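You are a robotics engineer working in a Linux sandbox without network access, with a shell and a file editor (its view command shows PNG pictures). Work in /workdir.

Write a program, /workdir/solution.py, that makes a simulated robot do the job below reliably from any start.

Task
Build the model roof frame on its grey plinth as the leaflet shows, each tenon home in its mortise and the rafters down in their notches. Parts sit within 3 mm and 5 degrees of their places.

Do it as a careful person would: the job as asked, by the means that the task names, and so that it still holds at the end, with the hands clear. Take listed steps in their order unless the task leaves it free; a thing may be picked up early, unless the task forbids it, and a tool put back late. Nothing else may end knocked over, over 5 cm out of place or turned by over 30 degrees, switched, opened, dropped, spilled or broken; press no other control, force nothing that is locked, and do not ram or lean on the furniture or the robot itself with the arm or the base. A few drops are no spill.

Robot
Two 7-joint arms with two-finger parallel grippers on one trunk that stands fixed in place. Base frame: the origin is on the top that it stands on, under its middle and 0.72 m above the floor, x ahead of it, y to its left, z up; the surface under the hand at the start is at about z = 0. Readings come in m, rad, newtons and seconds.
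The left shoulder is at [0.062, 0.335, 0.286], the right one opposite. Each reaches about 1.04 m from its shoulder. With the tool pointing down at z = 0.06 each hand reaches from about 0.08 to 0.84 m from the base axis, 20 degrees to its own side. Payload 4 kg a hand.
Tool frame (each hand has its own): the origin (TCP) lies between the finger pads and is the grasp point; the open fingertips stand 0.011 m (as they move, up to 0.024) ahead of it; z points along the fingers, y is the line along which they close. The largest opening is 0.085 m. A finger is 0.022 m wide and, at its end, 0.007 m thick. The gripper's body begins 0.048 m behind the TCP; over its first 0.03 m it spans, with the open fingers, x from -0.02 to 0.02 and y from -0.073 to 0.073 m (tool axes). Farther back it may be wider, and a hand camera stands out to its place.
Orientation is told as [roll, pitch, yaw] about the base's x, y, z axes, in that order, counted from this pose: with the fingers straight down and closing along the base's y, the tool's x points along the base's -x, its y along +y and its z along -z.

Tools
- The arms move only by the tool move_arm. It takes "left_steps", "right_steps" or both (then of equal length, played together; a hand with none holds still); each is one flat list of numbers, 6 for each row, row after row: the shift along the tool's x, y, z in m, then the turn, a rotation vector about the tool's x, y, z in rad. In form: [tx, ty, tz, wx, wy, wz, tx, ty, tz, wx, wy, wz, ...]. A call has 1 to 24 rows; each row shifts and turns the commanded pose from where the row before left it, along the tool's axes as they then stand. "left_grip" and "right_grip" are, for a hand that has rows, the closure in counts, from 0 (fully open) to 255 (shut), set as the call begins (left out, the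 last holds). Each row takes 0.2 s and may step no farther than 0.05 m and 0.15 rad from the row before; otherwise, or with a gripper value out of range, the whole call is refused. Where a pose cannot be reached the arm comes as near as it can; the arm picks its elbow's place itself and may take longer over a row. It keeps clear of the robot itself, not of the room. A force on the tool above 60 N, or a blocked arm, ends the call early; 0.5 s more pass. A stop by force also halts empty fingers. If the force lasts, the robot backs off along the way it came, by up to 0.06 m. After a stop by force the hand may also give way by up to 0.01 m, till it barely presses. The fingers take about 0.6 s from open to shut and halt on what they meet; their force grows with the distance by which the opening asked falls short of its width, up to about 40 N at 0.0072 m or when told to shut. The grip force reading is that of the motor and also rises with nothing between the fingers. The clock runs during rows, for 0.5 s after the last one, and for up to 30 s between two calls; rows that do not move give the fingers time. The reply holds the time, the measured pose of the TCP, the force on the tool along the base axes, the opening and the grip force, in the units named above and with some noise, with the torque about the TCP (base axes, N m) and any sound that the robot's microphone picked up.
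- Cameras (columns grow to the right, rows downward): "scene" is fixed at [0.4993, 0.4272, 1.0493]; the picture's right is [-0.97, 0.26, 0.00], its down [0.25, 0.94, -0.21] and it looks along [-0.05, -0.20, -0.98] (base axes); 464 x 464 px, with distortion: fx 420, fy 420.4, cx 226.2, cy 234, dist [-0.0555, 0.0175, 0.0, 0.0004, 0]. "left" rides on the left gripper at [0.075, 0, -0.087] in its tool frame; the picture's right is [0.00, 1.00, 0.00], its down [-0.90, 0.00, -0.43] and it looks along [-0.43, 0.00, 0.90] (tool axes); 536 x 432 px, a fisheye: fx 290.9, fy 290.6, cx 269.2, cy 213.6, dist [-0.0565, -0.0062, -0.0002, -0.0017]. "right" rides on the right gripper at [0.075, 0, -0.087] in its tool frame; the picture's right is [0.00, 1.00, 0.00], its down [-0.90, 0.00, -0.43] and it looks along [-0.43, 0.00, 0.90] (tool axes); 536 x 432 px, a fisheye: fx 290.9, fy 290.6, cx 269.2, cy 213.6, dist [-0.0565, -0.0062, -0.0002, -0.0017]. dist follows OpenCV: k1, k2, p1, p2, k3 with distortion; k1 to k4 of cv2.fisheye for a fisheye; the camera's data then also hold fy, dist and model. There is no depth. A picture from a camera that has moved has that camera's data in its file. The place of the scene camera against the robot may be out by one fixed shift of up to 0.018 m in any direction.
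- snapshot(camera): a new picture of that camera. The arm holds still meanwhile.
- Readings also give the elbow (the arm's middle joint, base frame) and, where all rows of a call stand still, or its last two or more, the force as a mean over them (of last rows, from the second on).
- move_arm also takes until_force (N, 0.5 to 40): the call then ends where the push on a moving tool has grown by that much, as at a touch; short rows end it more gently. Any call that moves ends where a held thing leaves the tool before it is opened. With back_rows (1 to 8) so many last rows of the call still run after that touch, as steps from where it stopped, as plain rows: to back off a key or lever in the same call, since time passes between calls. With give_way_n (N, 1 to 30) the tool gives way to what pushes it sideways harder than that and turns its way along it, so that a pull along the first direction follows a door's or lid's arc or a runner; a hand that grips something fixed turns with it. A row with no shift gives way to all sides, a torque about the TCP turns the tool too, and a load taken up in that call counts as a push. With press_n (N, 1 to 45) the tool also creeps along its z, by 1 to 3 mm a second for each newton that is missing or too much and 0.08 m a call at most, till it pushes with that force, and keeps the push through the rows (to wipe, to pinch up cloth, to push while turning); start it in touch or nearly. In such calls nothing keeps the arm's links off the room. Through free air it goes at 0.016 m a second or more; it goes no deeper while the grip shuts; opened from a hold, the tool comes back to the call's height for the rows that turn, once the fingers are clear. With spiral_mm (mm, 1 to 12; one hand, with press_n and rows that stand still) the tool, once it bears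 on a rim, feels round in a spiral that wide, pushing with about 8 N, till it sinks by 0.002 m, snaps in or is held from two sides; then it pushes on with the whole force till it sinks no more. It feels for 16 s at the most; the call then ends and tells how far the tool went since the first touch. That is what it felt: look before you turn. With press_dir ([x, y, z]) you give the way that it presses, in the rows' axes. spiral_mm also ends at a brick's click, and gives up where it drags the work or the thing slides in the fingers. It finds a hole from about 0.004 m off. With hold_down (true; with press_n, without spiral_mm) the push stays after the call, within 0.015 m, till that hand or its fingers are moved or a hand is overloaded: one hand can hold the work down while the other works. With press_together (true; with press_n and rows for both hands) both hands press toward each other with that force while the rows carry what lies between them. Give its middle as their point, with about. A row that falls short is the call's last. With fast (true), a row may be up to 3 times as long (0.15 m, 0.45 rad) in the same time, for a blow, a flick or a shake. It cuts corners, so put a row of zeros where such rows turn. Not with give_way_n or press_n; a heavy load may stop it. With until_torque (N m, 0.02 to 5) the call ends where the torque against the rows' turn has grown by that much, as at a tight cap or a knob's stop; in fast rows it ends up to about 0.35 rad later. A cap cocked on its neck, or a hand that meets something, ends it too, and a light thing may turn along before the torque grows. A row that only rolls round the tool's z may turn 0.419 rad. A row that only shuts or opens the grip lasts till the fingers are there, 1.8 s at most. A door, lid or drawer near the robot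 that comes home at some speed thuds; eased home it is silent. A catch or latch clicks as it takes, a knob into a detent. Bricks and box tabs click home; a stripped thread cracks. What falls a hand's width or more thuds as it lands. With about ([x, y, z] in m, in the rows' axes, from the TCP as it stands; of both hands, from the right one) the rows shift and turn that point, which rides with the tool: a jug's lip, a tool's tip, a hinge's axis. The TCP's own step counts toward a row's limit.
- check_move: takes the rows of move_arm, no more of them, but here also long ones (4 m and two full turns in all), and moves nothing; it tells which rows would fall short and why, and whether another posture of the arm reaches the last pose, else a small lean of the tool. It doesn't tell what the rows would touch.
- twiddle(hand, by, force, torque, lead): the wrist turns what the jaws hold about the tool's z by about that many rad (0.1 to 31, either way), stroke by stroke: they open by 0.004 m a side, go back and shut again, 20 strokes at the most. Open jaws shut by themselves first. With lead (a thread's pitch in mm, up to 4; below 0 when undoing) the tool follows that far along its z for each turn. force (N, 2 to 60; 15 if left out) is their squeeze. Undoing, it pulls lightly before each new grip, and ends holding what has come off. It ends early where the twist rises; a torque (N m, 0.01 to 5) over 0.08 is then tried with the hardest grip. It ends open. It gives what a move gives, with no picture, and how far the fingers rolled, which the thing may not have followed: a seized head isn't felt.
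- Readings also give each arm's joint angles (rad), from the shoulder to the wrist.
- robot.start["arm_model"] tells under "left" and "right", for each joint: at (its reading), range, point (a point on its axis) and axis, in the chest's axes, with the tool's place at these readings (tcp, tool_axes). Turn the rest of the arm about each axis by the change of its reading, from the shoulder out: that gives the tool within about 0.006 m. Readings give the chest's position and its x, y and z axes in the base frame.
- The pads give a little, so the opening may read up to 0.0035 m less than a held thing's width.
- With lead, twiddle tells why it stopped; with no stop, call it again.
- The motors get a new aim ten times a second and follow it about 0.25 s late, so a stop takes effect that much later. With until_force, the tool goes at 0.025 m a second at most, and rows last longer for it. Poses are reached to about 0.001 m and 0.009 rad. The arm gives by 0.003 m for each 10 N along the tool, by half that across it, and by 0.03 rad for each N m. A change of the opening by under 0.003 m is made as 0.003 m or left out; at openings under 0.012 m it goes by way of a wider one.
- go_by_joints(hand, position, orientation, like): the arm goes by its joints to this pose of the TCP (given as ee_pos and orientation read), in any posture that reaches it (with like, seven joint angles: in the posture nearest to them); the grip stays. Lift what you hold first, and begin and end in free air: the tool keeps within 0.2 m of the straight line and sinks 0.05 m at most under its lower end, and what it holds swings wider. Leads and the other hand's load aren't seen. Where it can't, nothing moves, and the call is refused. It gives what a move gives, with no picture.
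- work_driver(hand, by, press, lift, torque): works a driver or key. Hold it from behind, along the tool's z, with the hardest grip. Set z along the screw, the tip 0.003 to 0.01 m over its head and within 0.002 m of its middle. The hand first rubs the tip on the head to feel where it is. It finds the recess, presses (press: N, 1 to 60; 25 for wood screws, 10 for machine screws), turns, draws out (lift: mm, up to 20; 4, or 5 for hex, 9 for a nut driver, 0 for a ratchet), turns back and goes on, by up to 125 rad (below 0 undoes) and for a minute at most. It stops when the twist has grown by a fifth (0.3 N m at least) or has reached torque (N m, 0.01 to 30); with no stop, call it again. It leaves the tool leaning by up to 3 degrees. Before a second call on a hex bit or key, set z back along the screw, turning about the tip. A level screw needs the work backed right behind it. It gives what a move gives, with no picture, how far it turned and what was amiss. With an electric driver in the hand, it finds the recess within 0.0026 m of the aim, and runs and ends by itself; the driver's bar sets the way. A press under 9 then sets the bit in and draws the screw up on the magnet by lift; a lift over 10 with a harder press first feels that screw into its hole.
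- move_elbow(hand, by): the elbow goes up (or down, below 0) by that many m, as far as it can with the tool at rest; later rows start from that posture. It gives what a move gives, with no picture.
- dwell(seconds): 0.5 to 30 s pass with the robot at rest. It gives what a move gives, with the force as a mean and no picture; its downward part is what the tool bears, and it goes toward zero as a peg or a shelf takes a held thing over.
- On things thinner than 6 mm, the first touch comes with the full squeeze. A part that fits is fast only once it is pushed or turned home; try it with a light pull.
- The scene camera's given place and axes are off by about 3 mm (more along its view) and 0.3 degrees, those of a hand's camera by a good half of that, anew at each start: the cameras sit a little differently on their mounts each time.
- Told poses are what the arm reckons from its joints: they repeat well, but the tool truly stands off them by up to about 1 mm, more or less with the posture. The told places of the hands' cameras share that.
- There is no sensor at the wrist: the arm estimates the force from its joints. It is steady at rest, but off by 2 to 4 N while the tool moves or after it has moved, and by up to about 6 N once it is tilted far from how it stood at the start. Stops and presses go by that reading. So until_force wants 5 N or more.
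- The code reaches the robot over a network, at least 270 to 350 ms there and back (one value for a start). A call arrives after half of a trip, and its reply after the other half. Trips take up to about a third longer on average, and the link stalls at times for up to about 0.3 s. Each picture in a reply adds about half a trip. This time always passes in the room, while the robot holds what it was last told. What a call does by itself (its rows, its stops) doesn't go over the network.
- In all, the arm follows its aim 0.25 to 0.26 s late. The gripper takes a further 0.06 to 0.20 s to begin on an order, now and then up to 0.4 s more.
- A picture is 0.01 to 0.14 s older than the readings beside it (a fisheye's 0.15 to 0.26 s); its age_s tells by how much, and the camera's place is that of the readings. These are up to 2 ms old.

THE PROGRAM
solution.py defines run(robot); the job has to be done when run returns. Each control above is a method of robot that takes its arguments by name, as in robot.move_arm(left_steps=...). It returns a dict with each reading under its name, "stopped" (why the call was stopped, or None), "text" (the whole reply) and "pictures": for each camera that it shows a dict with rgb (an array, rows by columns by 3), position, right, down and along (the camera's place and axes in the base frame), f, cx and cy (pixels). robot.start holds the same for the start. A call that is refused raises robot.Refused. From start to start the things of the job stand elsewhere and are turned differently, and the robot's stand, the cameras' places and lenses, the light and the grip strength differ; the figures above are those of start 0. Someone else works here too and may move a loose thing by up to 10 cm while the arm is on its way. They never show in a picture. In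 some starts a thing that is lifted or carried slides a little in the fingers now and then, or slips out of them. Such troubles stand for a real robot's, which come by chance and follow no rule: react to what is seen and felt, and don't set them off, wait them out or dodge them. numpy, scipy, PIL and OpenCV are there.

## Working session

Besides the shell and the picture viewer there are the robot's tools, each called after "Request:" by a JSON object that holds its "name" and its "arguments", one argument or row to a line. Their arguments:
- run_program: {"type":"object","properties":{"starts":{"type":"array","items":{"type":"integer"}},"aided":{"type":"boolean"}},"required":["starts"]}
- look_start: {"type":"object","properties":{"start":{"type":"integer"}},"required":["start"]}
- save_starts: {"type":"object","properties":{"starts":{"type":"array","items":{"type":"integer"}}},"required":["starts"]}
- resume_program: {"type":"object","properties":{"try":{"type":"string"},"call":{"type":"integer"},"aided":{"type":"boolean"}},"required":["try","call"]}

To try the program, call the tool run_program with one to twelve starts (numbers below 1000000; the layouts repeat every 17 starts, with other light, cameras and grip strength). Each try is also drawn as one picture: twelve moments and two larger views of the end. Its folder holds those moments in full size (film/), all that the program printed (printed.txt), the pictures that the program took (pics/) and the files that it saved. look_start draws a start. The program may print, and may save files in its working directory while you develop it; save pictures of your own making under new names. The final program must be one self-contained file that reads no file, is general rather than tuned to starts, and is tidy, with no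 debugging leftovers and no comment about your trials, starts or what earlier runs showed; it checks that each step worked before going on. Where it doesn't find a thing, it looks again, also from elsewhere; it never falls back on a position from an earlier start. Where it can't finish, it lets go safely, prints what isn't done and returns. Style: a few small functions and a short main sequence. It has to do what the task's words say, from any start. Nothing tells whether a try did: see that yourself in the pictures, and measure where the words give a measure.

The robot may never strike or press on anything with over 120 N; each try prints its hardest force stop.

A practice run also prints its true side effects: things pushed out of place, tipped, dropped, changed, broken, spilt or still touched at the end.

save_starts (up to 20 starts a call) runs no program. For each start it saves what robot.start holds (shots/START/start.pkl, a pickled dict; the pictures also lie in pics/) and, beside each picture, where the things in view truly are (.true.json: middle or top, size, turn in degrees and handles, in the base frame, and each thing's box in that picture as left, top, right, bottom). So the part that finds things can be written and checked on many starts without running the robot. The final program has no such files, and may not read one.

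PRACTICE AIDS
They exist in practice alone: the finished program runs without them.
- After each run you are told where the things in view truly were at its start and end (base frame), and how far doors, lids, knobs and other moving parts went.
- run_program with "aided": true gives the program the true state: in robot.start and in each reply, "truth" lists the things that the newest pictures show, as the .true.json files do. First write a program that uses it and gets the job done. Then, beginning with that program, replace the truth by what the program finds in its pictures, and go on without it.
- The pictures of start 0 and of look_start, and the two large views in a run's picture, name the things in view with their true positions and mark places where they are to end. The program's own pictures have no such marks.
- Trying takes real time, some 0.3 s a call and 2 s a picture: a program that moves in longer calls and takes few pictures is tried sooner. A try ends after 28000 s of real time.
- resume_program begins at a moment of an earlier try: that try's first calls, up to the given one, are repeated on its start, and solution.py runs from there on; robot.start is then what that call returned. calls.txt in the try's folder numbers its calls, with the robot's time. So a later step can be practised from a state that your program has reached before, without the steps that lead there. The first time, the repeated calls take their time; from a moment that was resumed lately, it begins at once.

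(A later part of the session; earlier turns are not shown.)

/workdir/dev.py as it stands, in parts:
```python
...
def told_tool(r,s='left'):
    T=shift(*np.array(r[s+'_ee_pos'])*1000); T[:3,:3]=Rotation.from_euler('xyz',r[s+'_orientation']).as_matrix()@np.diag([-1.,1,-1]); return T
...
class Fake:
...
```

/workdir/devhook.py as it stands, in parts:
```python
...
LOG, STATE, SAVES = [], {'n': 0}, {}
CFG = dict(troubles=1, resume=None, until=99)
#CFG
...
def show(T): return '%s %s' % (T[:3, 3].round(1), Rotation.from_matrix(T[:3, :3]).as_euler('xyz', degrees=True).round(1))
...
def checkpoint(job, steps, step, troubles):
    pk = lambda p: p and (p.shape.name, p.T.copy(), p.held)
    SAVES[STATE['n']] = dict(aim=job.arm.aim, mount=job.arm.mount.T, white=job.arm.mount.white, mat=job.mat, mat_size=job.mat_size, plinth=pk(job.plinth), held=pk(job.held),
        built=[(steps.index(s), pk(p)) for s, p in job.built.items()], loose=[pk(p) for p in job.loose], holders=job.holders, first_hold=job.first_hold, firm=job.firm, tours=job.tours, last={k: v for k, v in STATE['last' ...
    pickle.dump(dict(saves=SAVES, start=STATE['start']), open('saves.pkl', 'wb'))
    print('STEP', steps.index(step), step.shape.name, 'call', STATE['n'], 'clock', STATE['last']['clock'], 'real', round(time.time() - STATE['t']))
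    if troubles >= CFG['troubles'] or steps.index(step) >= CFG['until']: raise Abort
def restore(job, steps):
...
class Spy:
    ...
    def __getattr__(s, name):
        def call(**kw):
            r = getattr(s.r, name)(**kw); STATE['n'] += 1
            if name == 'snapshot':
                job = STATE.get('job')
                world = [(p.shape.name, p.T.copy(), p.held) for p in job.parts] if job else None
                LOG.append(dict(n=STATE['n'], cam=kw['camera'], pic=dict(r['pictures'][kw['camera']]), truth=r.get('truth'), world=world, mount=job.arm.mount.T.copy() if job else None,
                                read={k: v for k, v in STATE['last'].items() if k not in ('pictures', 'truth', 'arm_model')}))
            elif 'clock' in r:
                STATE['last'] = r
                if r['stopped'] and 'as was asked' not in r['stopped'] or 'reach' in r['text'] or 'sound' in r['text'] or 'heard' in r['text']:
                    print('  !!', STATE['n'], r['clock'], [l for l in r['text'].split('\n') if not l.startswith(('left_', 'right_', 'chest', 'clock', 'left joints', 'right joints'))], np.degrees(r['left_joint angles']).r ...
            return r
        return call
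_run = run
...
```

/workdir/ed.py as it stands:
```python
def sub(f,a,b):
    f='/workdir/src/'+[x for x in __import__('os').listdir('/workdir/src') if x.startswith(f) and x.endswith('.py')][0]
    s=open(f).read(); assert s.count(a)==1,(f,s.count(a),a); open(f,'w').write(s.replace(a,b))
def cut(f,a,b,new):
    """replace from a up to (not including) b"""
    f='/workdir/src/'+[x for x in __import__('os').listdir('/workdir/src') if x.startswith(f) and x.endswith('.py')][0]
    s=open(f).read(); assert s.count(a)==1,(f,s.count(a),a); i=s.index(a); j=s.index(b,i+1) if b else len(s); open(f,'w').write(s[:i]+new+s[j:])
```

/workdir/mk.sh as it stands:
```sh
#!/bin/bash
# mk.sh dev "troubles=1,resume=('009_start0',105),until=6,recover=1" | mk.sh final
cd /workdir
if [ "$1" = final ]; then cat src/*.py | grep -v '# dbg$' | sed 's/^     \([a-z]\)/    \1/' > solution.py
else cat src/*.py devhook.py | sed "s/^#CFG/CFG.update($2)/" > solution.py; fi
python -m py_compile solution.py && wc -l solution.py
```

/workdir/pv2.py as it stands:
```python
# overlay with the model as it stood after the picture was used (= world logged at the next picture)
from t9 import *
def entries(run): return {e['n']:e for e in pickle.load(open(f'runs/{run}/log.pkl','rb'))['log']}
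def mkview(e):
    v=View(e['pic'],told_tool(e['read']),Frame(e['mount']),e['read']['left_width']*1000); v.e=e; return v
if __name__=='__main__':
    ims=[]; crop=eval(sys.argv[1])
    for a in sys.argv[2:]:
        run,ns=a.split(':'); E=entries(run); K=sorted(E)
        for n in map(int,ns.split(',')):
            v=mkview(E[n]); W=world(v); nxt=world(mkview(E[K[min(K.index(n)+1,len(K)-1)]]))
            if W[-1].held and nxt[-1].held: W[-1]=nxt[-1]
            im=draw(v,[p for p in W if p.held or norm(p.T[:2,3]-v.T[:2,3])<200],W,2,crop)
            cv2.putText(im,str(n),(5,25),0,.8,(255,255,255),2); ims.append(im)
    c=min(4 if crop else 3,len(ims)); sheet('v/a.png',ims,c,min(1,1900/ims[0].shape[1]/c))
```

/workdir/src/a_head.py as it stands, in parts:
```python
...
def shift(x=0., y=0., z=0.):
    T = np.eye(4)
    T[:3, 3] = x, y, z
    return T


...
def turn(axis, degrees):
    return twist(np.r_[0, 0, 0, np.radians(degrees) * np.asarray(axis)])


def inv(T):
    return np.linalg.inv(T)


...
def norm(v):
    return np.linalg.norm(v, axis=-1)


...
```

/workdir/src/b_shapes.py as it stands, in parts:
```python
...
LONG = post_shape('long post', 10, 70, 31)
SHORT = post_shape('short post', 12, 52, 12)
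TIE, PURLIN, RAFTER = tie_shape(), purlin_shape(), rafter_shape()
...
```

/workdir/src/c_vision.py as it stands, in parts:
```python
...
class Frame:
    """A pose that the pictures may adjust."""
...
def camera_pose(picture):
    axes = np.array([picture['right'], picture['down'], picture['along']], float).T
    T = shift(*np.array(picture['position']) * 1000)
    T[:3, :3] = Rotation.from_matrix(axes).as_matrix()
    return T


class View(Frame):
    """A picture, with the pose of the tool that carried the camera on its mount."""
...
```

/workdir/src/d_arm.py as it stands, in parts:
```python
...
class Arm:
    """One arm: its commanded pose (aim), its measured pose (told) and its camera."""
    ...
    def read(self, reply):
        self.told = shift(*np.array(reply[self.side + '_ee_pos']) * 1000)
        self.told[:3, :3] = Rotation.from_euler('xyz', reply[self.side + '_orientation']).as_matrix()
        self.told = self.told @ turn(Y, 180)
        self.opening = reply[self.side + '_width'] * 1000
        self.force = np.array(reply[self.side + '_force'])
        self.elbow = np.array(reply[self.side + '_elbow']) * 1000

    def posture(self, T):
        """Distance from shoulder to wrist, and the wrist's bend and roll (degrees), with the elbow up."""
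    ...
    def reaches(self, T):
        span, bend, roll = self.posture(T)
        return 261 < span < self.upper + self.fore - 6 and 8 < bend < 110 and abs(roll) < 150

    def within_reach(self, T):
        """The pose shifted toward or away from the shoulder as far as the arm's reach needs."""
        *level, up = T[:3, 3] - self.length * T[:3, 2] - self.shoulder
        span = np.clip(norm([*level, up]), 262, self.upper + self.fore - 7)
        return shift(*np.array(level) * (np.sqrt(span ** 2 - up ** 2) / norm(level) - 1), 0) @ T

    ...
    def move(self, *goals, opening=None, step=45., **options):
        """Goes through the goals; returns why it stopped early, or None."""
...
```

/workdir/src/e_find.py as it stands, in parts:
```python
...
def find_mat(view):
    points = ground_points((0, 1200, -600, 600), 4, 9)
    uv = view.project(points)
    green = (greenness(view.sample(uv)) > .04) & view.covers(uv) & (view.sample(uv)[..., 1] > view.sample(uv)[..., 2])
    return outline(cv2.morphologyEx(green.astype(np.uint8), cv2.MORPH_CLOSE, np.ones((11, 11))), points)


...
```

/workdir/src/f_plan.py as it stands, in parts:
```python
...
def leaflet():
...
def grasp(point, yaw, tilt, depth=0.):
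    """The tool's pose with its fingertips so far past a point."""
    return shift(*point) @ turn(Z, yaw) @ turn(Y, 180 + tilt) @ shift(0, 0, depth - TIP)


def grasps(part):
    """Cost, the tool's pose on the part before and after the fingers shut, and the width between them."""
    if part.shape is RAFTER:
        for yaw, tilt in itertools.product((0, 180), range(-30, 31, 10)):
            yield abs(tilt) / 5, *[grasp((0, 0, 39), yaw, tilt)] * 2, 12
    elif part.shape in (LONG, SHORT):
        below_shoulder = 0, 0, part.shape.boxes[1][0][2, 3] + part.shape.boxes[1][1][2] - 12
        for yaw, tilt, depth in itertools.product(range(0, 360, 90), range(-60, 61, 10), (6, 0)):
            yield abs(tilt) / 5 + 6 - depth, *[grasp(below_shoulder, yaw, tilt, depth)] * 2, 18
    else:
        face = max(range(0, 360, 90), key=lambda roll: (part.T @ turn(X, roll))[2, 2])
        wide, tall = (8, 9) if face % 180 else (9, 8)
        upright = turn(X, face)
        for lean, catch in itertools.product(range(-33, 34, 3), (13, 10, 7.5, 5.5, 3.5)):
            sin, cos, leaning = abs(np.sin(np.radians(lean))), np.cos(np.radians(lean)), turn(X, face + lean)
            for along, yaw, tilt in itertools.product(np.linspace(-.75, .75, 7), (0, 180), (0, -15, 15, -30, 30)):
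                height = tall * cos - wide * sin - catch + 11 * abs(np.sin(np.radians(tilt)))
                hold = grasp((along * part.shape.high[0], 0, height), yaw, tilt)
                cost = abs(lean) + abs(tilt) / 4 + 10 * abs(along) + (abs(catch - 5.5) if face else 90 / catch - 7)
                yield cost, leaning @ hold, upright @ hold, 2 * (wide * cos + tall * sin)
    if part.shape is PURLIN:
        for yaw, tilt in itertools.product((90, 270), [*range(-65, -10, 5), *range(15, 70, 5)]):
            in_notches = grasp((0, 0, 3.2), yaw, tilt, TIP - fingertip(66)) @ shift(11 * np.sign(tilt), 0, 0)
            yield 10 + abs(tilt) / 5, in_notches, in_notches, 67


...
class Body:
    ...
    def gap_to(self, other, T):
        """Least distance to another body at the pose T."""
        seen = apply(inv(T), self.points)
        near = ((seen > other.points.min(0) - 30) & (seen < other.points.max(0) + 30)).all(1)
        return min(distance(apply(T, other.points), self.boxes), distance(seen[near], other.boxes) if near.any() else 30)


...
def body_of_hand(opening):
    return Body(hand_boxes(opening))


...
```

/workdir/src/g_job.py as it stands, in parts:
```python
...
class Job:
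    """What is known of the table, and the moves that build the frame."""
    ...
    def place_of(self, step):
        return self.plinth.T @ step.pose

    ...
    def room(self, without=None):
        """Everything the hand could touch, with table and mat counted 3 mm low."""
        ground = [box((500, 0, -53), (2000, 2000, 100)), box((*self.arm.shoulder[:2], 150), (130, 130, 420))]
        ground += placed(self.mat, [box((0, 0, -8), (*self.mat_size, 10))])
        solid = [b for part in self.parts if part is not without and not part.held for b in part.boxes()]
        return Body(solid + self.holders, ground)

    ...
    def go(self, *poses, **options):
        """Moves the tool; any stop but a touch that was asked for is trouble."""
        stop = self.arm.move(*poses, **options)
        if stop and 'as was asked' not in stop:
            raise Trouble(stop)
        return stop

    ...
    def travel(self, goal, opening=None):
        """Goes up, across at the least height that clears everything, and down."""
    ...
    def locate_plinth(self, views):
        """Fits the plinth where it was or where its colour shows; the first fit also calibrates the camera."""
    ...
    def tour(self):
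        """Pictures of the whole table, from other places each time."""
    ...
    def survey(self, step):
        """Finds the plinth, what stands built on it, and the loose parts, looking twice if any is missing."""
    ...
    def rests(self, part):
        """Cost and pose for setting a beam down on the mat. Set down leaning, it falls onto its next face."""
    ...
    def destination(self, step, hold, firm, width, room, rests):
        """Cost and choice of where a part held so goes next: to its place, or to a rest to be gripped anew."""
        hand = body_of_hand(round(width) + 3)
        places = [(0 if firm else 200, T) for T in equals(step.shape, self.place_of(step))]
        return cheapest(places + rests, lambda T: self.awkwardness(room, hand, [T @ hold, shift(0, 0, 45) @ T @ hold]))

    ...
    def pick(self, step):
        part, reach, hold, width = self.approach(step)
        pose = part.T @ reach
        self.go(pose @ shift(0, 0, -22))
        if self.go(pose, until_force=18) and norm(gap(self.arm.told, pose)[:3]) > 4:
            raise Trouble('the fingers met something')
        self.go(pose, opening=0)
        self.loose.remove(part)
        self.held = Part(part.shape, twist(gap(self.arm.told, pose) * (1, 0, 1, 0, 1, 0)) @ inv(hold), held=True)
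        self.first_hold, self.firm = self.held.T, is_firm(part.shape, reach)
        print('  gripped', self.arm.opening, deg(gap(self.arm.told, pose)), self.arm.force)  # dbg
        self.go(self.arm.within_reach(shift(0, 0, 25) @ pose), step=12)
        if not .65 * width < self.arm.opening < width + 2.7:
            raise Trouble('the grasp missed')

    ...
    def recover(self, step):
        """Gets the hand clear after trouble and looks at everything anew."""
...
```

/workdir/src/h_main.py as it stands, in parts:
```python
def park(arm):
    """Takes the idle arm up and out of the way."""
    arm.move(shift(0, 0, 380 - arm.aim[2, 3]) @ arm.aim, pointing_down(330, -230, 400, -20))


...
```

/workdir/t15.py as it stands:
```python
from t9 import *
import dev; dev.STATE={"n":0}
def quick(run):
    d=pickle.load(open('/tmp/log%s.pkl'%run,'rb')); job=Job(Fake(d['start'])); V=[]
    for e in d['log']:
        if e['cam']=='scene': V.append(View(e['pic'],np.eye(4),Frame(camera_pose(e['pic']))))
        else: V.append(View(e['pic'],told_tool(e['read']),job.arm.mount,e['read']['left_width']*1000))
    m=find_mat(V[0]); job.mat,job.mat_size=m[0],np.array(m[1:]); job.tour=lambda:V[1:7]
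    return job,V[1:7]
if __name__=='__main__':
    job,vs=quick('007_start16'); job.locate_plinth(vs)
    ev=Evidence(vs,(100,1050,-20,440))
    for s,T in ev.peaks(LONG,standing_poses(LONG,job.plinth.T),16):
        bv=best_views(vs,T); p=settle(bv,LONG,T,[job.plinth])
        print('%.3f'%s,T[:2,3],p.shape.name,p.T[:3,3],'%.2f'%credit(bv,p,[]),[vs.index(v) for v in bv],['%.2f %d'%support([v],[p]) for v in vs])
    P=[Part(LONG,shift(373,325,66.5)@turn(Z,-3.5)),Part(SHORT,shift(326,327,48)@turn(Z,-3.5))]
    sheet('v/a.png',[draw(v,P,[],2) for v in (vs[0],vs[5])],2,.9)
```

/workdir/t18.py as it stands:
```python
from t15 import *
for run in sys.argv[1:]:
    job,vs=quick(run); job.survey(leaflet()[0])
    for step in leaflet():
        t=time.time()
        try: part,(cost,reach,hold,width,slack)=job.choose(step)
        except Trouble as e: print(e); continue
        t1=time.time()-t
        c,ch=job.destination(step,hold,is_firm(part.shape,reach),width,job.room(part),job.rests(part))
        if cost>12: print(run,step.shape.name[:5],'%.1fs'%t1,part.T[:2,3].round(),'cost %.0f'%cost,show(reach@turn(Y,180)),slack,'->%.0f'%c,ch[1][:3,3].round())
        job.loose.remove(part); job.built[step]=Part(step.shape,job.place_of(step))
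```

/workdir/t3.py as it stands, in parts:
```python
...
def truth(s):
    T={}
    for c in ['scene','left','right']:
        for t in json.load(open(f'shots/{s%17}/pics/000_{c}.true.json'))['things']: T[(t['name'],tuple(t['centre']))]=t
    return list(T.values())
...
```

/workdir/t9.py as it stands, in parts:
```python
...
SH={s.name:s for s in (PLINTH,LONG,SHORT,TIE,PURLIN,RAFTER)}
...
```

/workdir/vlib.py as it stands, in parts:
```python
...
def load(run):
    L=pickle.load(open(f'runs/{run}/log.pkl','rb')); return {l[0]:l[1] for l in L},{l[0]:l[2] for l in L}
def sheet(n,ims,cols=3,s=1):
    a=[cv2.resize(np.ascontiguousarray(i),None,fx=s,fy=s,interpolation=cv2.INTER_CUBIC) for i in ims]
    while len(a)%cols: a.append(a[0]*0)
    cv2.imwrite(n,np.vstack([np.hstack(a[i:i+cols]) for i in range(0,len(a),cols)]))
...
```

```bash
cd /workdir && cat t9.py vlib.py | head -70; python - <<'E'
from pv2 import *
ims=[]
for run,ns in (('014_start33',(98,100,110)),('014_start29',(138,140,150))):
    E=entries(run)
    for n in ns: ims.append(np.ascontiguousarray(E[n]['pic']['rgb'][...,::-1]))
    del E
sheet('v/a.png',ims,3,1.15)
E
```

```text
from dev import *
import time
STATE={}
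def setup(run):
    d,arm,V=load_run(run); job=Job(Fake(d['start']))
    for v in V[1:]: v.mount=job.arm.mount
    m=find_mat(V[0]); job.mat,job.mat_size=m[0],np.array(m[1:])
    return d,job,V
SH={s.name:s for s in (PLINTH,LONG,SHORT,TIE,PURLIN,RAFTER)}
def world(v): return [Part(SH[n],T.copy(),h) for n,T,h in v.e['world']]
src=open('src/c_vision.py').read()
if __name__=='__main__':
  for run,ns in (('008_start0',(37,58,79,104,117,119,121)),('008_start2',(29,31,33,35))):
    for g in (1,1.5,2.2,3):
        d,job,V=setup(run)
        V=[v for v in V if v.e['n']<125]
        for v in V: v.rgb=(255*(v.rgb/255)**g*(1.4**(g-1))).astype(np.float32)
        job.locate_plinth(V[1:7]); P=job.plinth; out=[]
        for v in V[7:]:
            if v.e['n'] not in ns: continue
            W=world(v); old=W[0]
            for p in W[1:]:
                if not p.held: p.T=P.T@inv(old.T)@p.T
            W[0]=P
            B=[p for p in W if p.shape is LONG and (p.held or p.T[0,3]>380)]
            adjust([v],[P]+B,{v:spread(.6,.06),**{p:spread(3,2) for p in B}},W)
            out+=['%.1f'%((inv(P.T)@v.pose_of(p))[2,3]-45.5) for p in B]+['|']
        print(run,g,P.T[:3,3],deg(gap(inv(job.arm.told)@camera_pose(d['start']['pictures']['left']),job.arm.mount.T)),*out)
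  d,job,V=setup('008_start0')
  for v in V[1:150:6]: print(v.e['n'],np.degrees(v.e['read']['left_joint angles']).round(),v.e['read']['left_elbow'],v.told[:3,3])
import numpy as np, cv2, pickle
from scipy.spatial.transform import Rotation as Rot
def axes(c): return np.array([c['right'],c['down'],c['along']])
def proj(c,P):
    q=(np.asarray(P,float)-c['position'])@axes(c).T
    k=c['dist']
    if c['model']=='fisheye':
        r=np.hypot(q[...,0],q[...,1])+1e-12; t=np.arctan2(r,q[...,2]); t2=t*t
        s=t*(1+t2*(k[0]+t2*(k[1]+t2*(k[2]+t2*k[3]))))/r
        x,y=q[...,0]*s,q[...,1]*s
    else:
        a,b=q[...,0]/q[...,2],q[...,1]/q[...,2]; r2=a*a+b*b; g=1+r2*(k[0]+r2*(k[1]+r2*k[4]))
        x=a*g+2*k[2]*a*b+k[3]*(r2+2*a*a); y=b*g+k[2]*(r2+2*b*b)+2*k[3]*a*b
    return np.stack([x*c['f']+c['cx'],y*c['fy']+c['cy']],-1)
def rect(c,o,u,v,w,h,res):
    a,b=np.meshgrid(np.arange(-w/2,w/2,res),np.arange(-h/2,h/2,res))
    P=np.array(o)+a[...,None]*np.array(u)+b[...,None]*np.array(v)
    uv=proj(c,P).astype(np.float32)
    return cv2.remap(np.ascontiguousarray(c['rgb'][...,::-1]),uv[...,0],uv[...,1],cv2.INTER_CUBIC)
def grid(im,res,step=.01):
    h,w=im.shape[:2]; im=im.copy()
    for i in range(-30,31):
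        x=int(round(w/2+i*step/res)); y=int(round(h/2+i*step/res))
        col=(255,0,0) if i==0 else (255,255,255)
        if 0<=x<w: im[::4,x]=col
        if 0<=y<h: im[y,::4]=col
    return im
def load(run):
    L=pickle.load(open(f'runs/{run}/log.pkl','rb')); return {l[0]:l[1] for l in L},{l[0]:l[2] for l in L}
def sheet(n,ims,cols=3,s=1):
    a=[cv2.resize(np.ascontiguousarray(i),None,fx=s,fy=s,interpolation=cv2.INTER_CUBIC) for i in ims]
    while len(a)%cols: a.append(a[0]*0)
    cv2.imwrite(n,np.vstack([np.hstack(a[i:i+cols]) for i in range(0,len(a),cols)]))
def tool(r,s='left'): return np.array(r[s+'_ee_pos']),Rot.from_euler('xyz',r[s+'_orientation']).as_matrix()@np.diag([-1.,1,-1])
```

View /workdir/v/a.png

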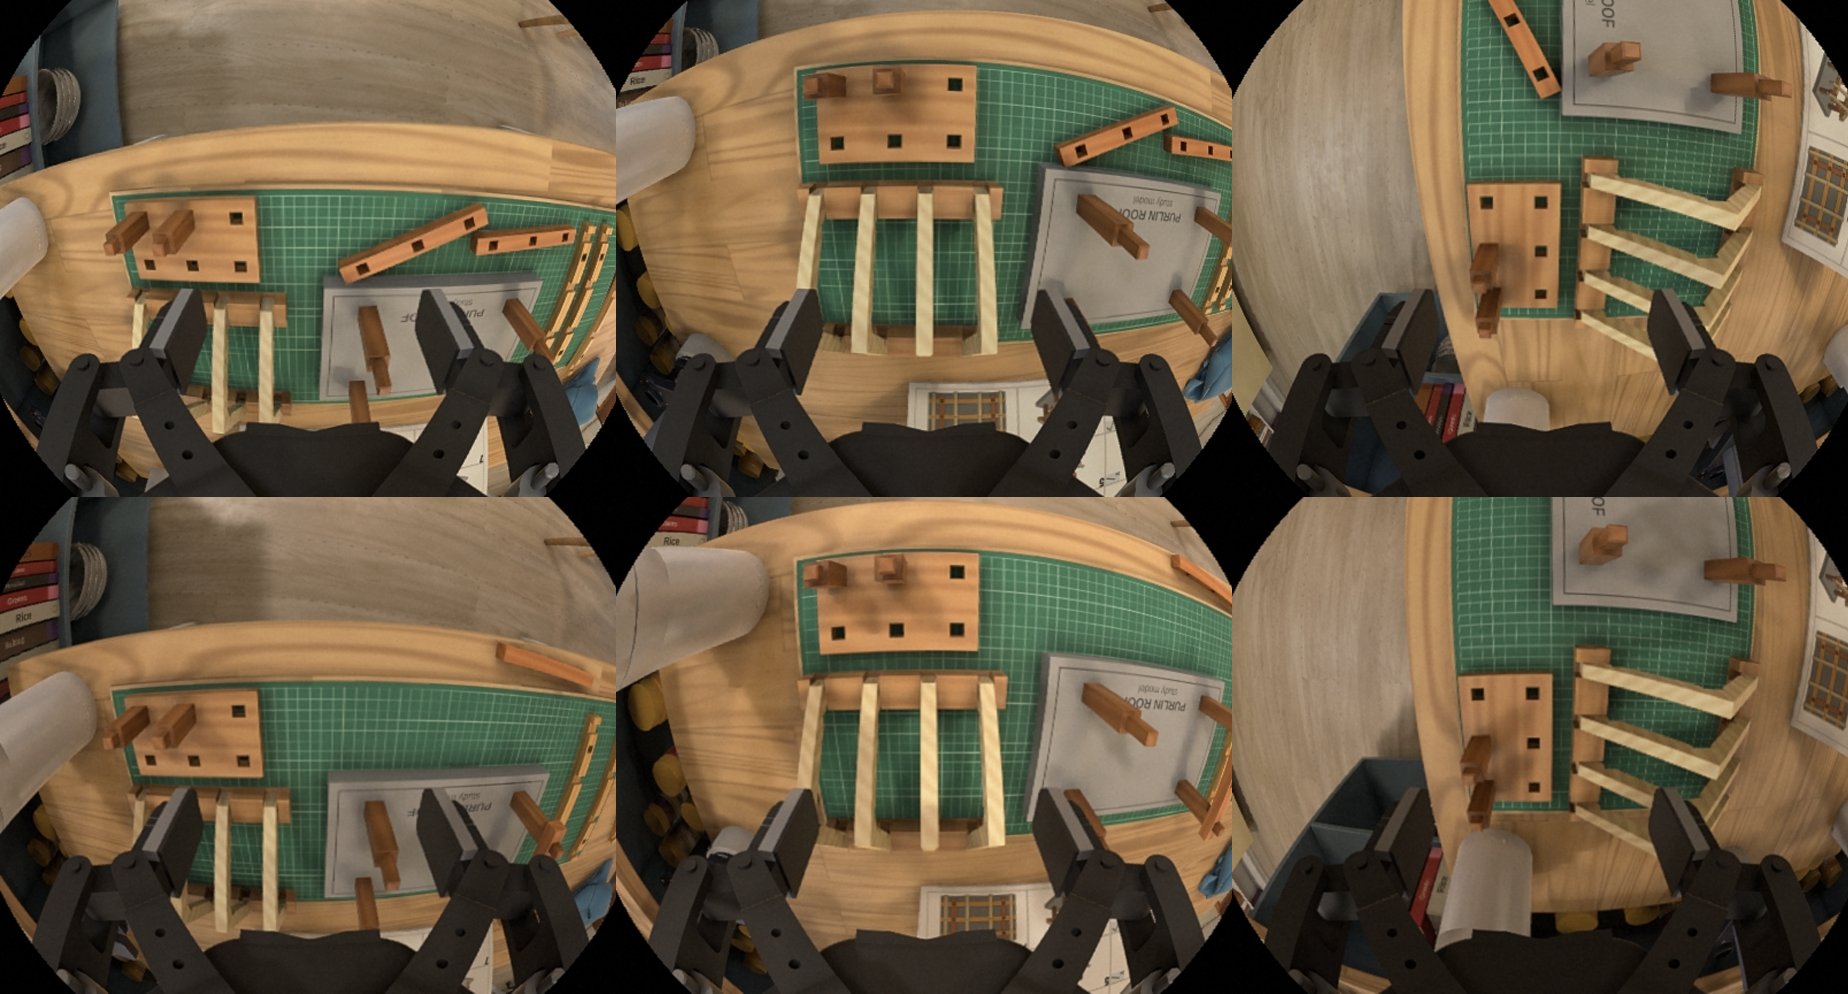

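```bash
cd /workdir && python - <<'E'
from ed import *
cut('f','''        for lean, catch in itertools.product(range(-33''','''    if part.shape is PURLIN:''','''        turns = [(lean, 0) for lean in range(-24, 25, 3)] + [(0, skew) for skew in (-45, -30, 30, 45)]
        for (lean, skew), catch in itertools.product(turns, (13, 10, 7.5, 5.5)):
            sin, cos, leaning = abs(np.sin(np.radians(lean))), np.cos(np.radians(lean)), turn(X, face + lean)
            width = 2 * (wide * cos + tall * sin) / np.cos(np.radians(skew)) + 22 * abs(np.tan(np.radians(skew)))
            for along, yaw, tilt in itertools.product(np.linspace(-.75, .75, 7), (0, 180), range(-45, 46, 15)):
                point = along * part.shape.high[0], 0, tall * cos - wide * sin - catch + 11 * abs(np.sin(np.radians(tilt)))
                cost = abs(lean) + abs(skew) + abs(tilt) / 4 + 10 * abs(along) + (abs(catch - 5.5) if face else 90 / catch - 7)
                yield cost, leaning @ grasp(point, yaw + skew, tilt), upright @ grasp(point, yaw, tilt), width
''')
sub('g','if not .65 * width < self.arm.opening < width + 2.7:','if not 7 < self.arm.opening < width + 2.7:')
s=open('devhook.py').read()
s=s.replace('''        def call(**kw):
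            r = getattr(s.r, name)(**kw); STATE['n'] += 1
''','''        def call(**kw):
            job = STATE.get('job'); drop = STATE.get('drop')
            if name == 'move_arm' and drop is not None and job.held and 'left_steps' in kw:
                rows = len(kw['left_steps']) // 6
                STATE['drop'] = drop - rows
                if drop <= rows:
                    STATE['drop'] = None; STATE['n'] += 2
                    r = s.r.move_arm(left_steps=kw['left_steps'][:6 * max(drop, 1)])
                    s.r.move_arm(left_steps=[0.] * 6, left_grip=int(255 - 3000 * r['left_width'] - 15))
                    r = dict(call(left_steps=[0.] * 12, left_grip=255)); r['stopped'] = 'emulated slip at %s' % r['left_ee_pos']
                    return r
            r = getattr(s.r, name)(**kw); STATE['n'] += 1
''')
s=s.replace('''    if troubles >= CFG['troubles']''','''    STATE['drop'] = CFG['drops'].pop(steps.index(step), STATE.get('drop'))
    if troubles >= CFG['troubles']''')
s=s.replace("CFG = dict(troubles=1,","CFG = dict(drops={}, troubles=1,")
s+='''
def drop_all(robot):
    job, steps = Job(robot), leaflet()
    if not restore(job, steps):
        park(Arm(robot, 'right')); job.recover(steps[0])
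    rng = np.random.default_rng(int(abs(job.arm.mount.T[0, 3]) * 1e6) + CFG.get('seed', 0))
    for step in [s for s in steps if s not in job.built and s.shape.name[0] in CFG['kinds']]:
        STATE['drop'] = int(rng.integers(2, CFG.get('most', 16)))
        try:
            job.pick(step)
            c, choice = job.destination(step, inv(job.held.T), True, job.arm.opening, job.room(), [])
            job.travel(shift(0, 0, step.depth + 14) @ (choice[1] if choice else job.place_of(step)) @ inv(job.held.T))
            STATE['drop'] = 1; job.go(job.arm.aim)
        except Trouble as t: print('DROP', step.shape.name, STATE['n'], t)
        job.held = None
        job.arm.move(job.arm.within_reach(shift(0, 0, 40) @ job.arm.aim)); job.tour()
if CFG.get('kinds'): _run = drop_all
'''
open('devhook.py','w').write(s)
E
sed -i 's/^from t9 import \*/from t9 import */' t15.py; python t18.py 006_start1 007_start13 | grep -v -e seated -e survey; ./mk.sh dev "kinds='lstr'"
```

```text
no tie beam that can be taken
006_start1 notch 3.6s [864. 224.] cost 14 [-0.   -4.35 23.4 ] [ 0. 20. 90.] 5.5 ->39 [599. 335.  17.]
007_start13 notch 7.1s [868. 251.] cost 21 [-25.79  26.23  -7.03] [-104.51   -3.84  -14.51] 5.5 ->88 [493. 331.  18.]
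1324 solution.py
```

```bash
cd /workdir && cat > t19.py <<'E'
from t15 import *
job,vs=quick(sys.argv[1]); job.survey(leaflet()[0])
print(show(job.mat),job.mat_size)
part=max([p for p in job.loose if p.shape is SH[sys.argv[2]]], key=lambda p:p.T[0,3]); print(show(part.T))
room=job.room(); rests=job.rests(part); step=[s for s in leaflet() if s.shape is part.shape][0]
res=[]
for cost,reach,hold,width in grasps(part):
    T=part.T@reach
    ok=all(Q[2,2]<-.4 and job.arm.reaches(Q) for Q in [T,T@shift(0,0,-20),T@shift(0,0,-50)])
    if ok:
        sp=[min(room.gap_to(body_of_hand(round(width+s)),Q) for Q in [T,T@shift(0,0,-20),T@shift(0,0,-50)]) for s in (12,5.5)]
        res.append((round(cost),show(reach@turn(Y,180)),np.round(sp,1),round(job.arm.posture(T)[0]),hold,width))
res.sort(key=lambda r:-r[2].max())
print(len(res))
for r in res[:12]: print(r[:4], job.destination(step,r[4],False,r[5],job.room(part),rests)[0])
E
python t19.py 006_start1 'tie beam'
```

```text
  seated long post 0.19 [ 0.89  0.06 -0.1  -0.47 -1.26  0.81]
survey 0 0 r(379,177,66,t0) r(333,178,66,t0) r(287,179,66,t0) r(241,179,66,t0) l(310,307,67,t0) l(262,308,67,t1) l(358,307,67,t0) l(359,355,67,t1) n(768,225,17,t0) n(864,224,16,t0) n(816,225,16,t0) t(472,341,16,t0) t(932,204,8,t90) s(263,356,48,t1) s(311,355,48,t0)
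[557.52 223.56   9.  ] [ 0.    0.   -0.67] [676.24 287.42]
[932.25 204.41   8.74] [89.96  0.04 88.13]
56
(64, '[ 68.25  28.25 -12.  ] [-125.26   30.    -54.74]', array([9.6, 6.1]), 722) 94.9754478897113
(66, '[ 68.25  26.25 -12.  ] [-125.26   30.    -54.74]', array([8.5, 6.1]), 722) 97.5452955199965
(68, '[ 68.25  23.75 -12.  ] [-125.26   30.    -54.74]', array([6.5, 6.1]), 723) 98.7793754857929
(71, '[ 68.25  20.75 -12.  ] [-125.26   30.    -54.74]', array([4.8, 5.8]), 723) 98.80137489922765
(64, '[-44.25  28.25 -12.  ] [-125.26   30.    -54.74]', array([3. , 1.4]), 712) 94.97651030207248
(61, '[-25.5   28.25 -12.  ] [-125.26   30.    -54.74]', array([3. , 1.9]), 713) 94.96461650670783
(61, '[ 49.5   28.25 -12.  ] [-125.26   30.    -54.74]', array([2.7, 0.9]), 719) 95.00383127058495
(59, '[ -6.75  28.25 -12.  ] [-125.26   30.    -54.74]', array([2.6, 1.9]), 714) inf
(56, '[ 12.    28.25 -12.  ] [-125.26   30.    -54.74]', array([2.3, 1.9]), 715) inf
(59, '[ 30.75  28.25 -12.  ] [-125.26   30.    -54.74]', array([2.3, 1.5]), 717) 95.01588027250655
(66, '[-44.25  26.25 -12.  ] [-125.26   30.    -54.74]', array([ 1.2, -0.1]), 712) 97.66027212596511
(63, '[-25.5   26.25 -12.  ] [-125.26   30.    -54.74]', array([ 1.2, -0.1]), 713) 97.67897227761875
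```

Request:
{"name": "run_program", "arguments": {
  "starts": [34,39],
  "aided": true
}}

```text
start 34: the program ran to its end; ended at 605 s after 356 calls; force stops 0; side effects: none; picture: runs/015_start34/film.png
truly, at the start (base frame, m): model plinth middle [0.496, 0.188, 0.02], turned 180.0 degrees; long model post middle [0.292, 0.29, 0.067], turned 180.0 degrees; long model post middle [0.244, 0.29, 0.067], turned 180.0 degrees; long model post middle [0.196, 0.291, 0.067], turned 180.0 degrees; long model post middle [0.292, 0.338, 0.067], turned 180.0 degrees; model tie beam middle [0.587, 0.324, 0.017], turned -90.0 degrees; short model post middle [0.244, 0.338, 0.048], turned 180.0 degrees; model tie beam middle [0.405, 0.325, 0.017], turned -90.0 degrees; short model post middle [0.196, 0.339, 0.048], turned 180.0 degrees; notched model beam middle [0.701, 0.211, 0.017], turned -90.0 degrees; notched model beam middle [0.749, 0.211, 0.017], turned -90.0 degrees; notched model beam middle [0.859, 0.213, 0.008], turned 91.0 degrees; model rafter pair middle [0.314, 0.161, 0.067], turned 180.0 degrees; model rafter pair middle [0.268, 0.161, 0.067], turned 180.0 degrees; model rafter pair middle [0.222, 0.162, 0.067], turned 180.0 degrees; model rafter pair middle [0.176, 0.162, 0.067], turned 180.0 degrees
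truly, at the end (base frame, m): model plinth middle [0.496, 0.188, 0.02], turned 180.0 degrees; long model post middle [0.262, 0.31, 0.031], turned 115.0 degrees; long model post middle [0.469, 0.208, 0.04], turned -117.0 degrees; long model post middle [0.318, 0.141, 0.018], turned 13.0 degrees; long model post middle [0.656, 0.132, 0.018], turned -106.0 degrees; model tie beam middle [0.567, 0.338, 0.017], turned 71.0 degrees; short model post middle [0.244, 0.338, 0.048], turned 179.0 degrees; model tie beam middle [0.438, 0.301, 0.018], turned -107.0 degrees; short model post middle [0.411, 0.187, 0.069], turned -179.0 degrees; notched model beam middle [0.703, 0.211, 0.017], turned -89.0 degrees; notched model beam middle [0.749, 0.211, 0.017], turned -90.0 degrees; notched model beam middle [0.859, 0.213, 0.008], turned 91.0 degrees; model rafter pair middle [0.482, 0.163, 0.076], turned 180.0 degrees; model rafter pair middle [0.268, 0.161, 0.067], turned 180.0 degrees; model rafter pair middle [0.222, 0.162, 0.067], turned 180.0 degrees; model rafter pair middle [0.343, 0.196, 0.074], turned -179.0 degrees
  elbow 7.246923856942999 [ -4.  24. -30. 101.  14.  58.  49.] [ 1.12 -0.53  0.73  0.09  0.07 -0.19]
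real 736 cpu 20 calls 356 pics 117

start 39: the program ran to its end; ended at 610 s after 339 calls; force stops 0; side effects: none; picture: runs/015_start39/film.png
truly, at the start (base frame, m): model plinth middle [0.557, 0.184, 0.02], turned 177.0 degrees; long model post middle [0.358, 0.296, 0.067], turned 177.0 degrees; long model post middle [0.31, 0.298, 0.067], turned 177.0 degrees; long model post middle [0.262, 0.3, 0.067], turned 177.0 degrees; long model post middle [0.36, 0.344, 0.067], turned 177.0 degrees; model tie beam middle [0.654, 0.317, 0.017], turned -93.0 degrees; short model post middle [0.312, 0.346, 0.048], turned 177.0 degrees; model tie beam middle [0.472, 0.326, 0.017], turned -93.0 degrees; short model post middle [0.264, 0.348, 0.048], turned 177.0 degrees; notched model beam middle [0.763, 0.199, 0.017], turned -93.0 degrees; notched model beam middle [0.811, 0.197, 0.017], turned -93.0 degrees; notched model beam middle [0.887, 0.236, 0.017], turned 103.0 degrees; model rafter pair middle [0.374, 0.166, 0.067], turned 177.0 degrees; model rafter pair middle [0.328, 0.168, 0.067], turned 177.0 degrees; model rafter pair middle [0.282, 0.17, 0.067], turned 177.0 degrees; model rafter pair middle [0.236, 0.173, 0.067], turned 177.0 degrees
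truly, at the end (base frame, m): model plinth middle [0.557, 0.187, 0.02], turned 177.0 degrees; long model post middle [0.357, 0.3, 0.067], turned -179.0 degrees; long model post middle [0.316, 0.328, 0.065], turned 178.0 degrees; long model post middle [0.403, 0.29, 0.025], turned 177.0 degrees; long model post middle [0.42, 0.317, 0.023], turned 90.0 degrees; model tie beam middle [0.656, 0.338, 0.018], turned -111.0 degrees; short model post middle [0.313, 0.356, 0.049], turned 177.0 degrees; model tie beam middle [0.624, 0.208, 0.04], turned 60.0 degrees; short model post middle [0.265, 0.353, 0.048], turned 177.0 degrees; notched model beam middle [0.763, 0.2, 0.017], turned -93.0 degrees; notched model beam middle [0.811, 0.198, 0.017], turned -93.0 degrees; notched model beam middle [0.887, 0.236, 0.017], turned 103.0 degrees; model rafter pair middle [0.668, 0.154, 0.076], turned 177.0 degrees; model rafter pair middle [0.405, 0.175, 0.065], turned 177.0 degrees; model rafter pair middle [0.281, 0.177, 0.067], turned 176.0 degrees; model rafter pair middle [0.448, 0.216, 0.076], turned 177.0 degrees
  elbow 7.257832561037048 [ 31.  32.  29.  88. -16.  65. -87.] [ 0.04 -0.31 -0.04  0.01 -0.   -0.07]
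real 747 cpu 22 calls 339 pics 120
```

```bash
cd /workdir && grep -h -e DROP -e '!!' runs/015_start3{4,9}/debug.txt | cut -c1-150 | grep -v "^  !!.*thud"; python - <<'E'
from pv2 import *
ims=[]
for run in ('015_start34','015_start39'):
    E=entries(run); K=sorted(E)
    for n in (K[-7],K[-6],K[-1]): ims.append(np.ascontiguousarray(E[n]['pic']['rgb'][...,::-1]))
    del E
sheet('v/a.png',ims,3,1.15)
E
```

```text
DROP long post 29 emulated slip at [0.2942, 0.2894, 0.1139]
DROP long post 57 emulated slip at [0.5839, 0.1329, 0.131]
DROP long post 86 emulated slip at [0.4166, 0.2437, 0.1302]
DROP long post 114 emulated slip at [0.4192, 0.1329, 0.1291]
DROP tie beam 142 emulated slip at [0.449, 0.2905, 0.1005]
DROP tie beam 170 emulated slip at [0.5576, 0.3004, 0.0796]
DROP short post 198 emulated slip at [0.2505, 0.3386, 0.1201]
DROP short post 227 emulated slip at [0.4202, 0.1882, 0.1981]
DROP rafter pair 254 emulated slip at [0.4816, 0.1759, 0.2069]
DROP rafter pair 282 emulated slip at [0.2675, 0.1608, 0.1548]
DROP rafter pair 308 emulated slip at [0.2215, 0.1573, 0.1466]
DROP rafter pair 336 emulated slip at [0.3422, 0.1797, 0.22]
DROP long post 29 emulated slip at [0.3587, 0.2957, 0.137]
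DROP long post 56 emulated slip at [0.3612, 0.343, 0.1162]
DROP long post 82 emulated slip at [0.3129, 0.298, 0.1208]
DROP long post 109 emulated slip at [0.3717, 0.2157, 0.2117]
DROP tie beam 136 emulated slip at [0.6134, 0.2038, 0.1571]
DROP tie beam 163 emulated slip at [0.6537, 0.3157, 0.0608]
DROP short post 183 the short post is not where it was seen
DROP short post 203 the short post is not where it was seen
DROP rafter pair 231 emulated slip at [0.6679, 0.1776, 0.2346]
DROP rafter pair 261 emulated slip at [0.4047, 0.1746, 0.1883]
DROP rafter pair 289 emulated slip at [0.2819, 0.1737, 0.1559]
DROP rafter pair 320 emulated slip at [0.4447, 0.1851, 0.2321]
```

View /workdir/v/a.png

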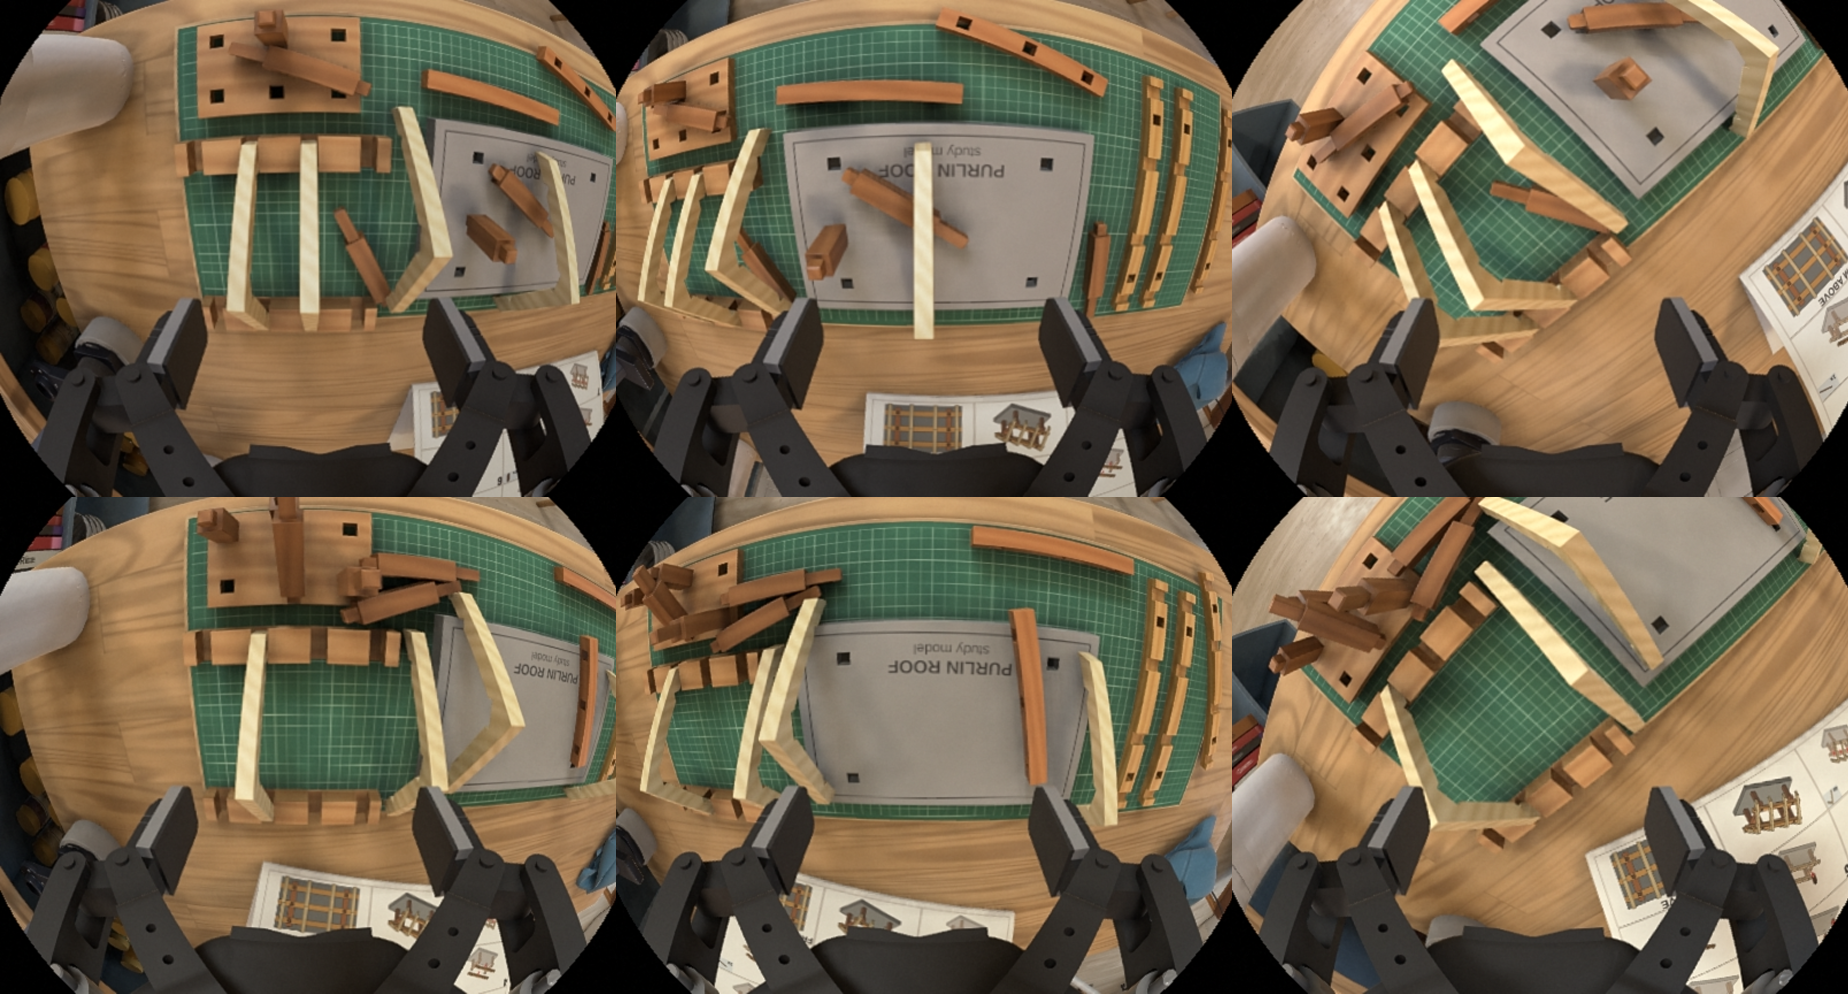

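```bash
cd /workdir; cat > t21.py <<'E'
# caches the tours of a run: python t21.py RUN ; tours(run) -> job, [(n, views, truth)]
from t9 import *
import dev, os; dev.STATE={"n":0}
NAME={'long model post':LONG,'short model post':SHORT,'model tie beam':TIE,'notched model beam':PURLIN,'model rafter pair':RAFTER}
def things(t):
    if not t: return []
    t=t['things'] if isinstance(t,dict) and 'things' in t else t
    return [x for v in t.values() for x in (v['things'] if isinstance(v,dict) else v)] if isinstance(t,dict) else t
def cache(run):
    d=pickle.load(open(f'runs/{run}/log.pkl','rb')); L=d['log']; out=[]; i=1
    high=lambda e: e['read']['left_ee_pos'][2]>.165
    while i+8<=len(L):
        g=L[i:i+8]; p=np.array([e['read']['left_ee_pos'] for e in g])
        if all(map(high,g)) and p[3,0]-p[1,0]>.35 and p[4,0]-p[6,0]>.25: out.append(g); i+=8
        else: i+=1
    pickle.dump(dict(start=d['start'],scene=L[0],tours=out),open(f'/tmp/tours{run}.pkl','wb')); print(run,len(out))
def tours(run):
    if not os.path.exists(f'/tmp/tours{run}.pkl'): cache(run)
    d=pickle.load(open(f'/tmp/tours{run}.pkl','rb')); job=Job(Fake(d['start'])); e=d['scene']
    m=find_mat(View(e['pic'],np.eye(4),Frame(camera_pose(e['pic'])))); job.mat,job.mat_size=m[0],np.array(m[1:])
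    def get(k):
        g=d['tours'][k]; truth=[]
        for x in [x for e in g[::-1] for x in things(e['truth']) if x['name'] in NAME]:
            c=np.array(x['centre'])*1000
            if not any(s is NAME[x['name']] and norm(c-p)<6 for s,p,_ in truth): truth.append((NAME[x['name']],c,x['tilt']))
        return [View(e['pic'],told_tool(e['read']),job.arm.mount,e['read']['left_width']*1000) for e in g],truth
    job.locate_plinth(get(0)[0])
    return job,get,len(d['tours'])
if __name__=='__main__':
    for run in sys.argv[1:]:
        job,get,n=tours(run); old=get(0)[1]
        for k in range(1,n):
            t=get(k)[1]; print(k,[(s.name[:5],c.round(),tilt) for s,c,tilt in t if not any(s is a and norm(c-b)<4 for a,b,_ in old)]); old=t
E
python t21.py 015_start34 015_start39 | sed 's/array//g'
```

```text
015_start34 13
1 [('long ', ([262., 312.,  31.]), 90)]
2 [('long ', ([656., 132.,  18.]), 90)]
3 [('long ', ([469., 208.,  40.]), 90)]
4 [('long ', ([318., 142.,  18.]), 90)]
5 [('tie b', ([438., 301.,  18.]), 90)]
6 [('tie b', ([567., 338.,  17.]), 180)]
7 []
8 [('short', ([411., 187.,  69.]), 0)]
9 [('rafte', ([482., 163.,  76.]), 7)]
10 []
11 []
12 [('rafte', ([343., 196.,  74.]), 6)]
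015_start39 13
1 []
2 [('long ', ([416., 298.,  24.]), 100)]
3 [('long ', ([368., 295.,  67.]), 12), ('long ', ([329., 298.,  69.]), 21)]
4 [('long ', ([357., 296.,  67.]), 0), ('long ', ([403., 272.,  34.]), 83)]
5 [('tie b', ([625., 205.,  40.]), 90)]
6 [('tie b', ([656., 336.,  18.]), 90)]
7 [('long ', ([357., 300.,  67.]), 0), ('long ', ([317., 321.,  69.]), 22), ('long ', ([403., 276.,  34.]), 83), ('long ', ([417., 302.,  24.]), 100), ('short', ([312., 350.,  48.]), 0), ('short', ([265., 353.,  48.]), 0), ('rafte', ([328., 172.,  67.]), 0), ('rafte', ([281., 174.,  67.]), 0), ('rafte', ([236., 177.,  67.]), 0)]
8 [('long ', ([316., 329.,  65.]), 44), ('short', ([313., 356.,  49.]), 10)]
9 [('rafte', ([668., 154.,  76.]), 7)]
10 [('rafte', ([405., 175.,  65.]), 0)]
11 []
12 [('long ', ([403., 290.,  25.]), 101), ('long ', ([420., 317.,  23.]), 100), ('rafte', ([448., 216.,  76.]), 7)]
```

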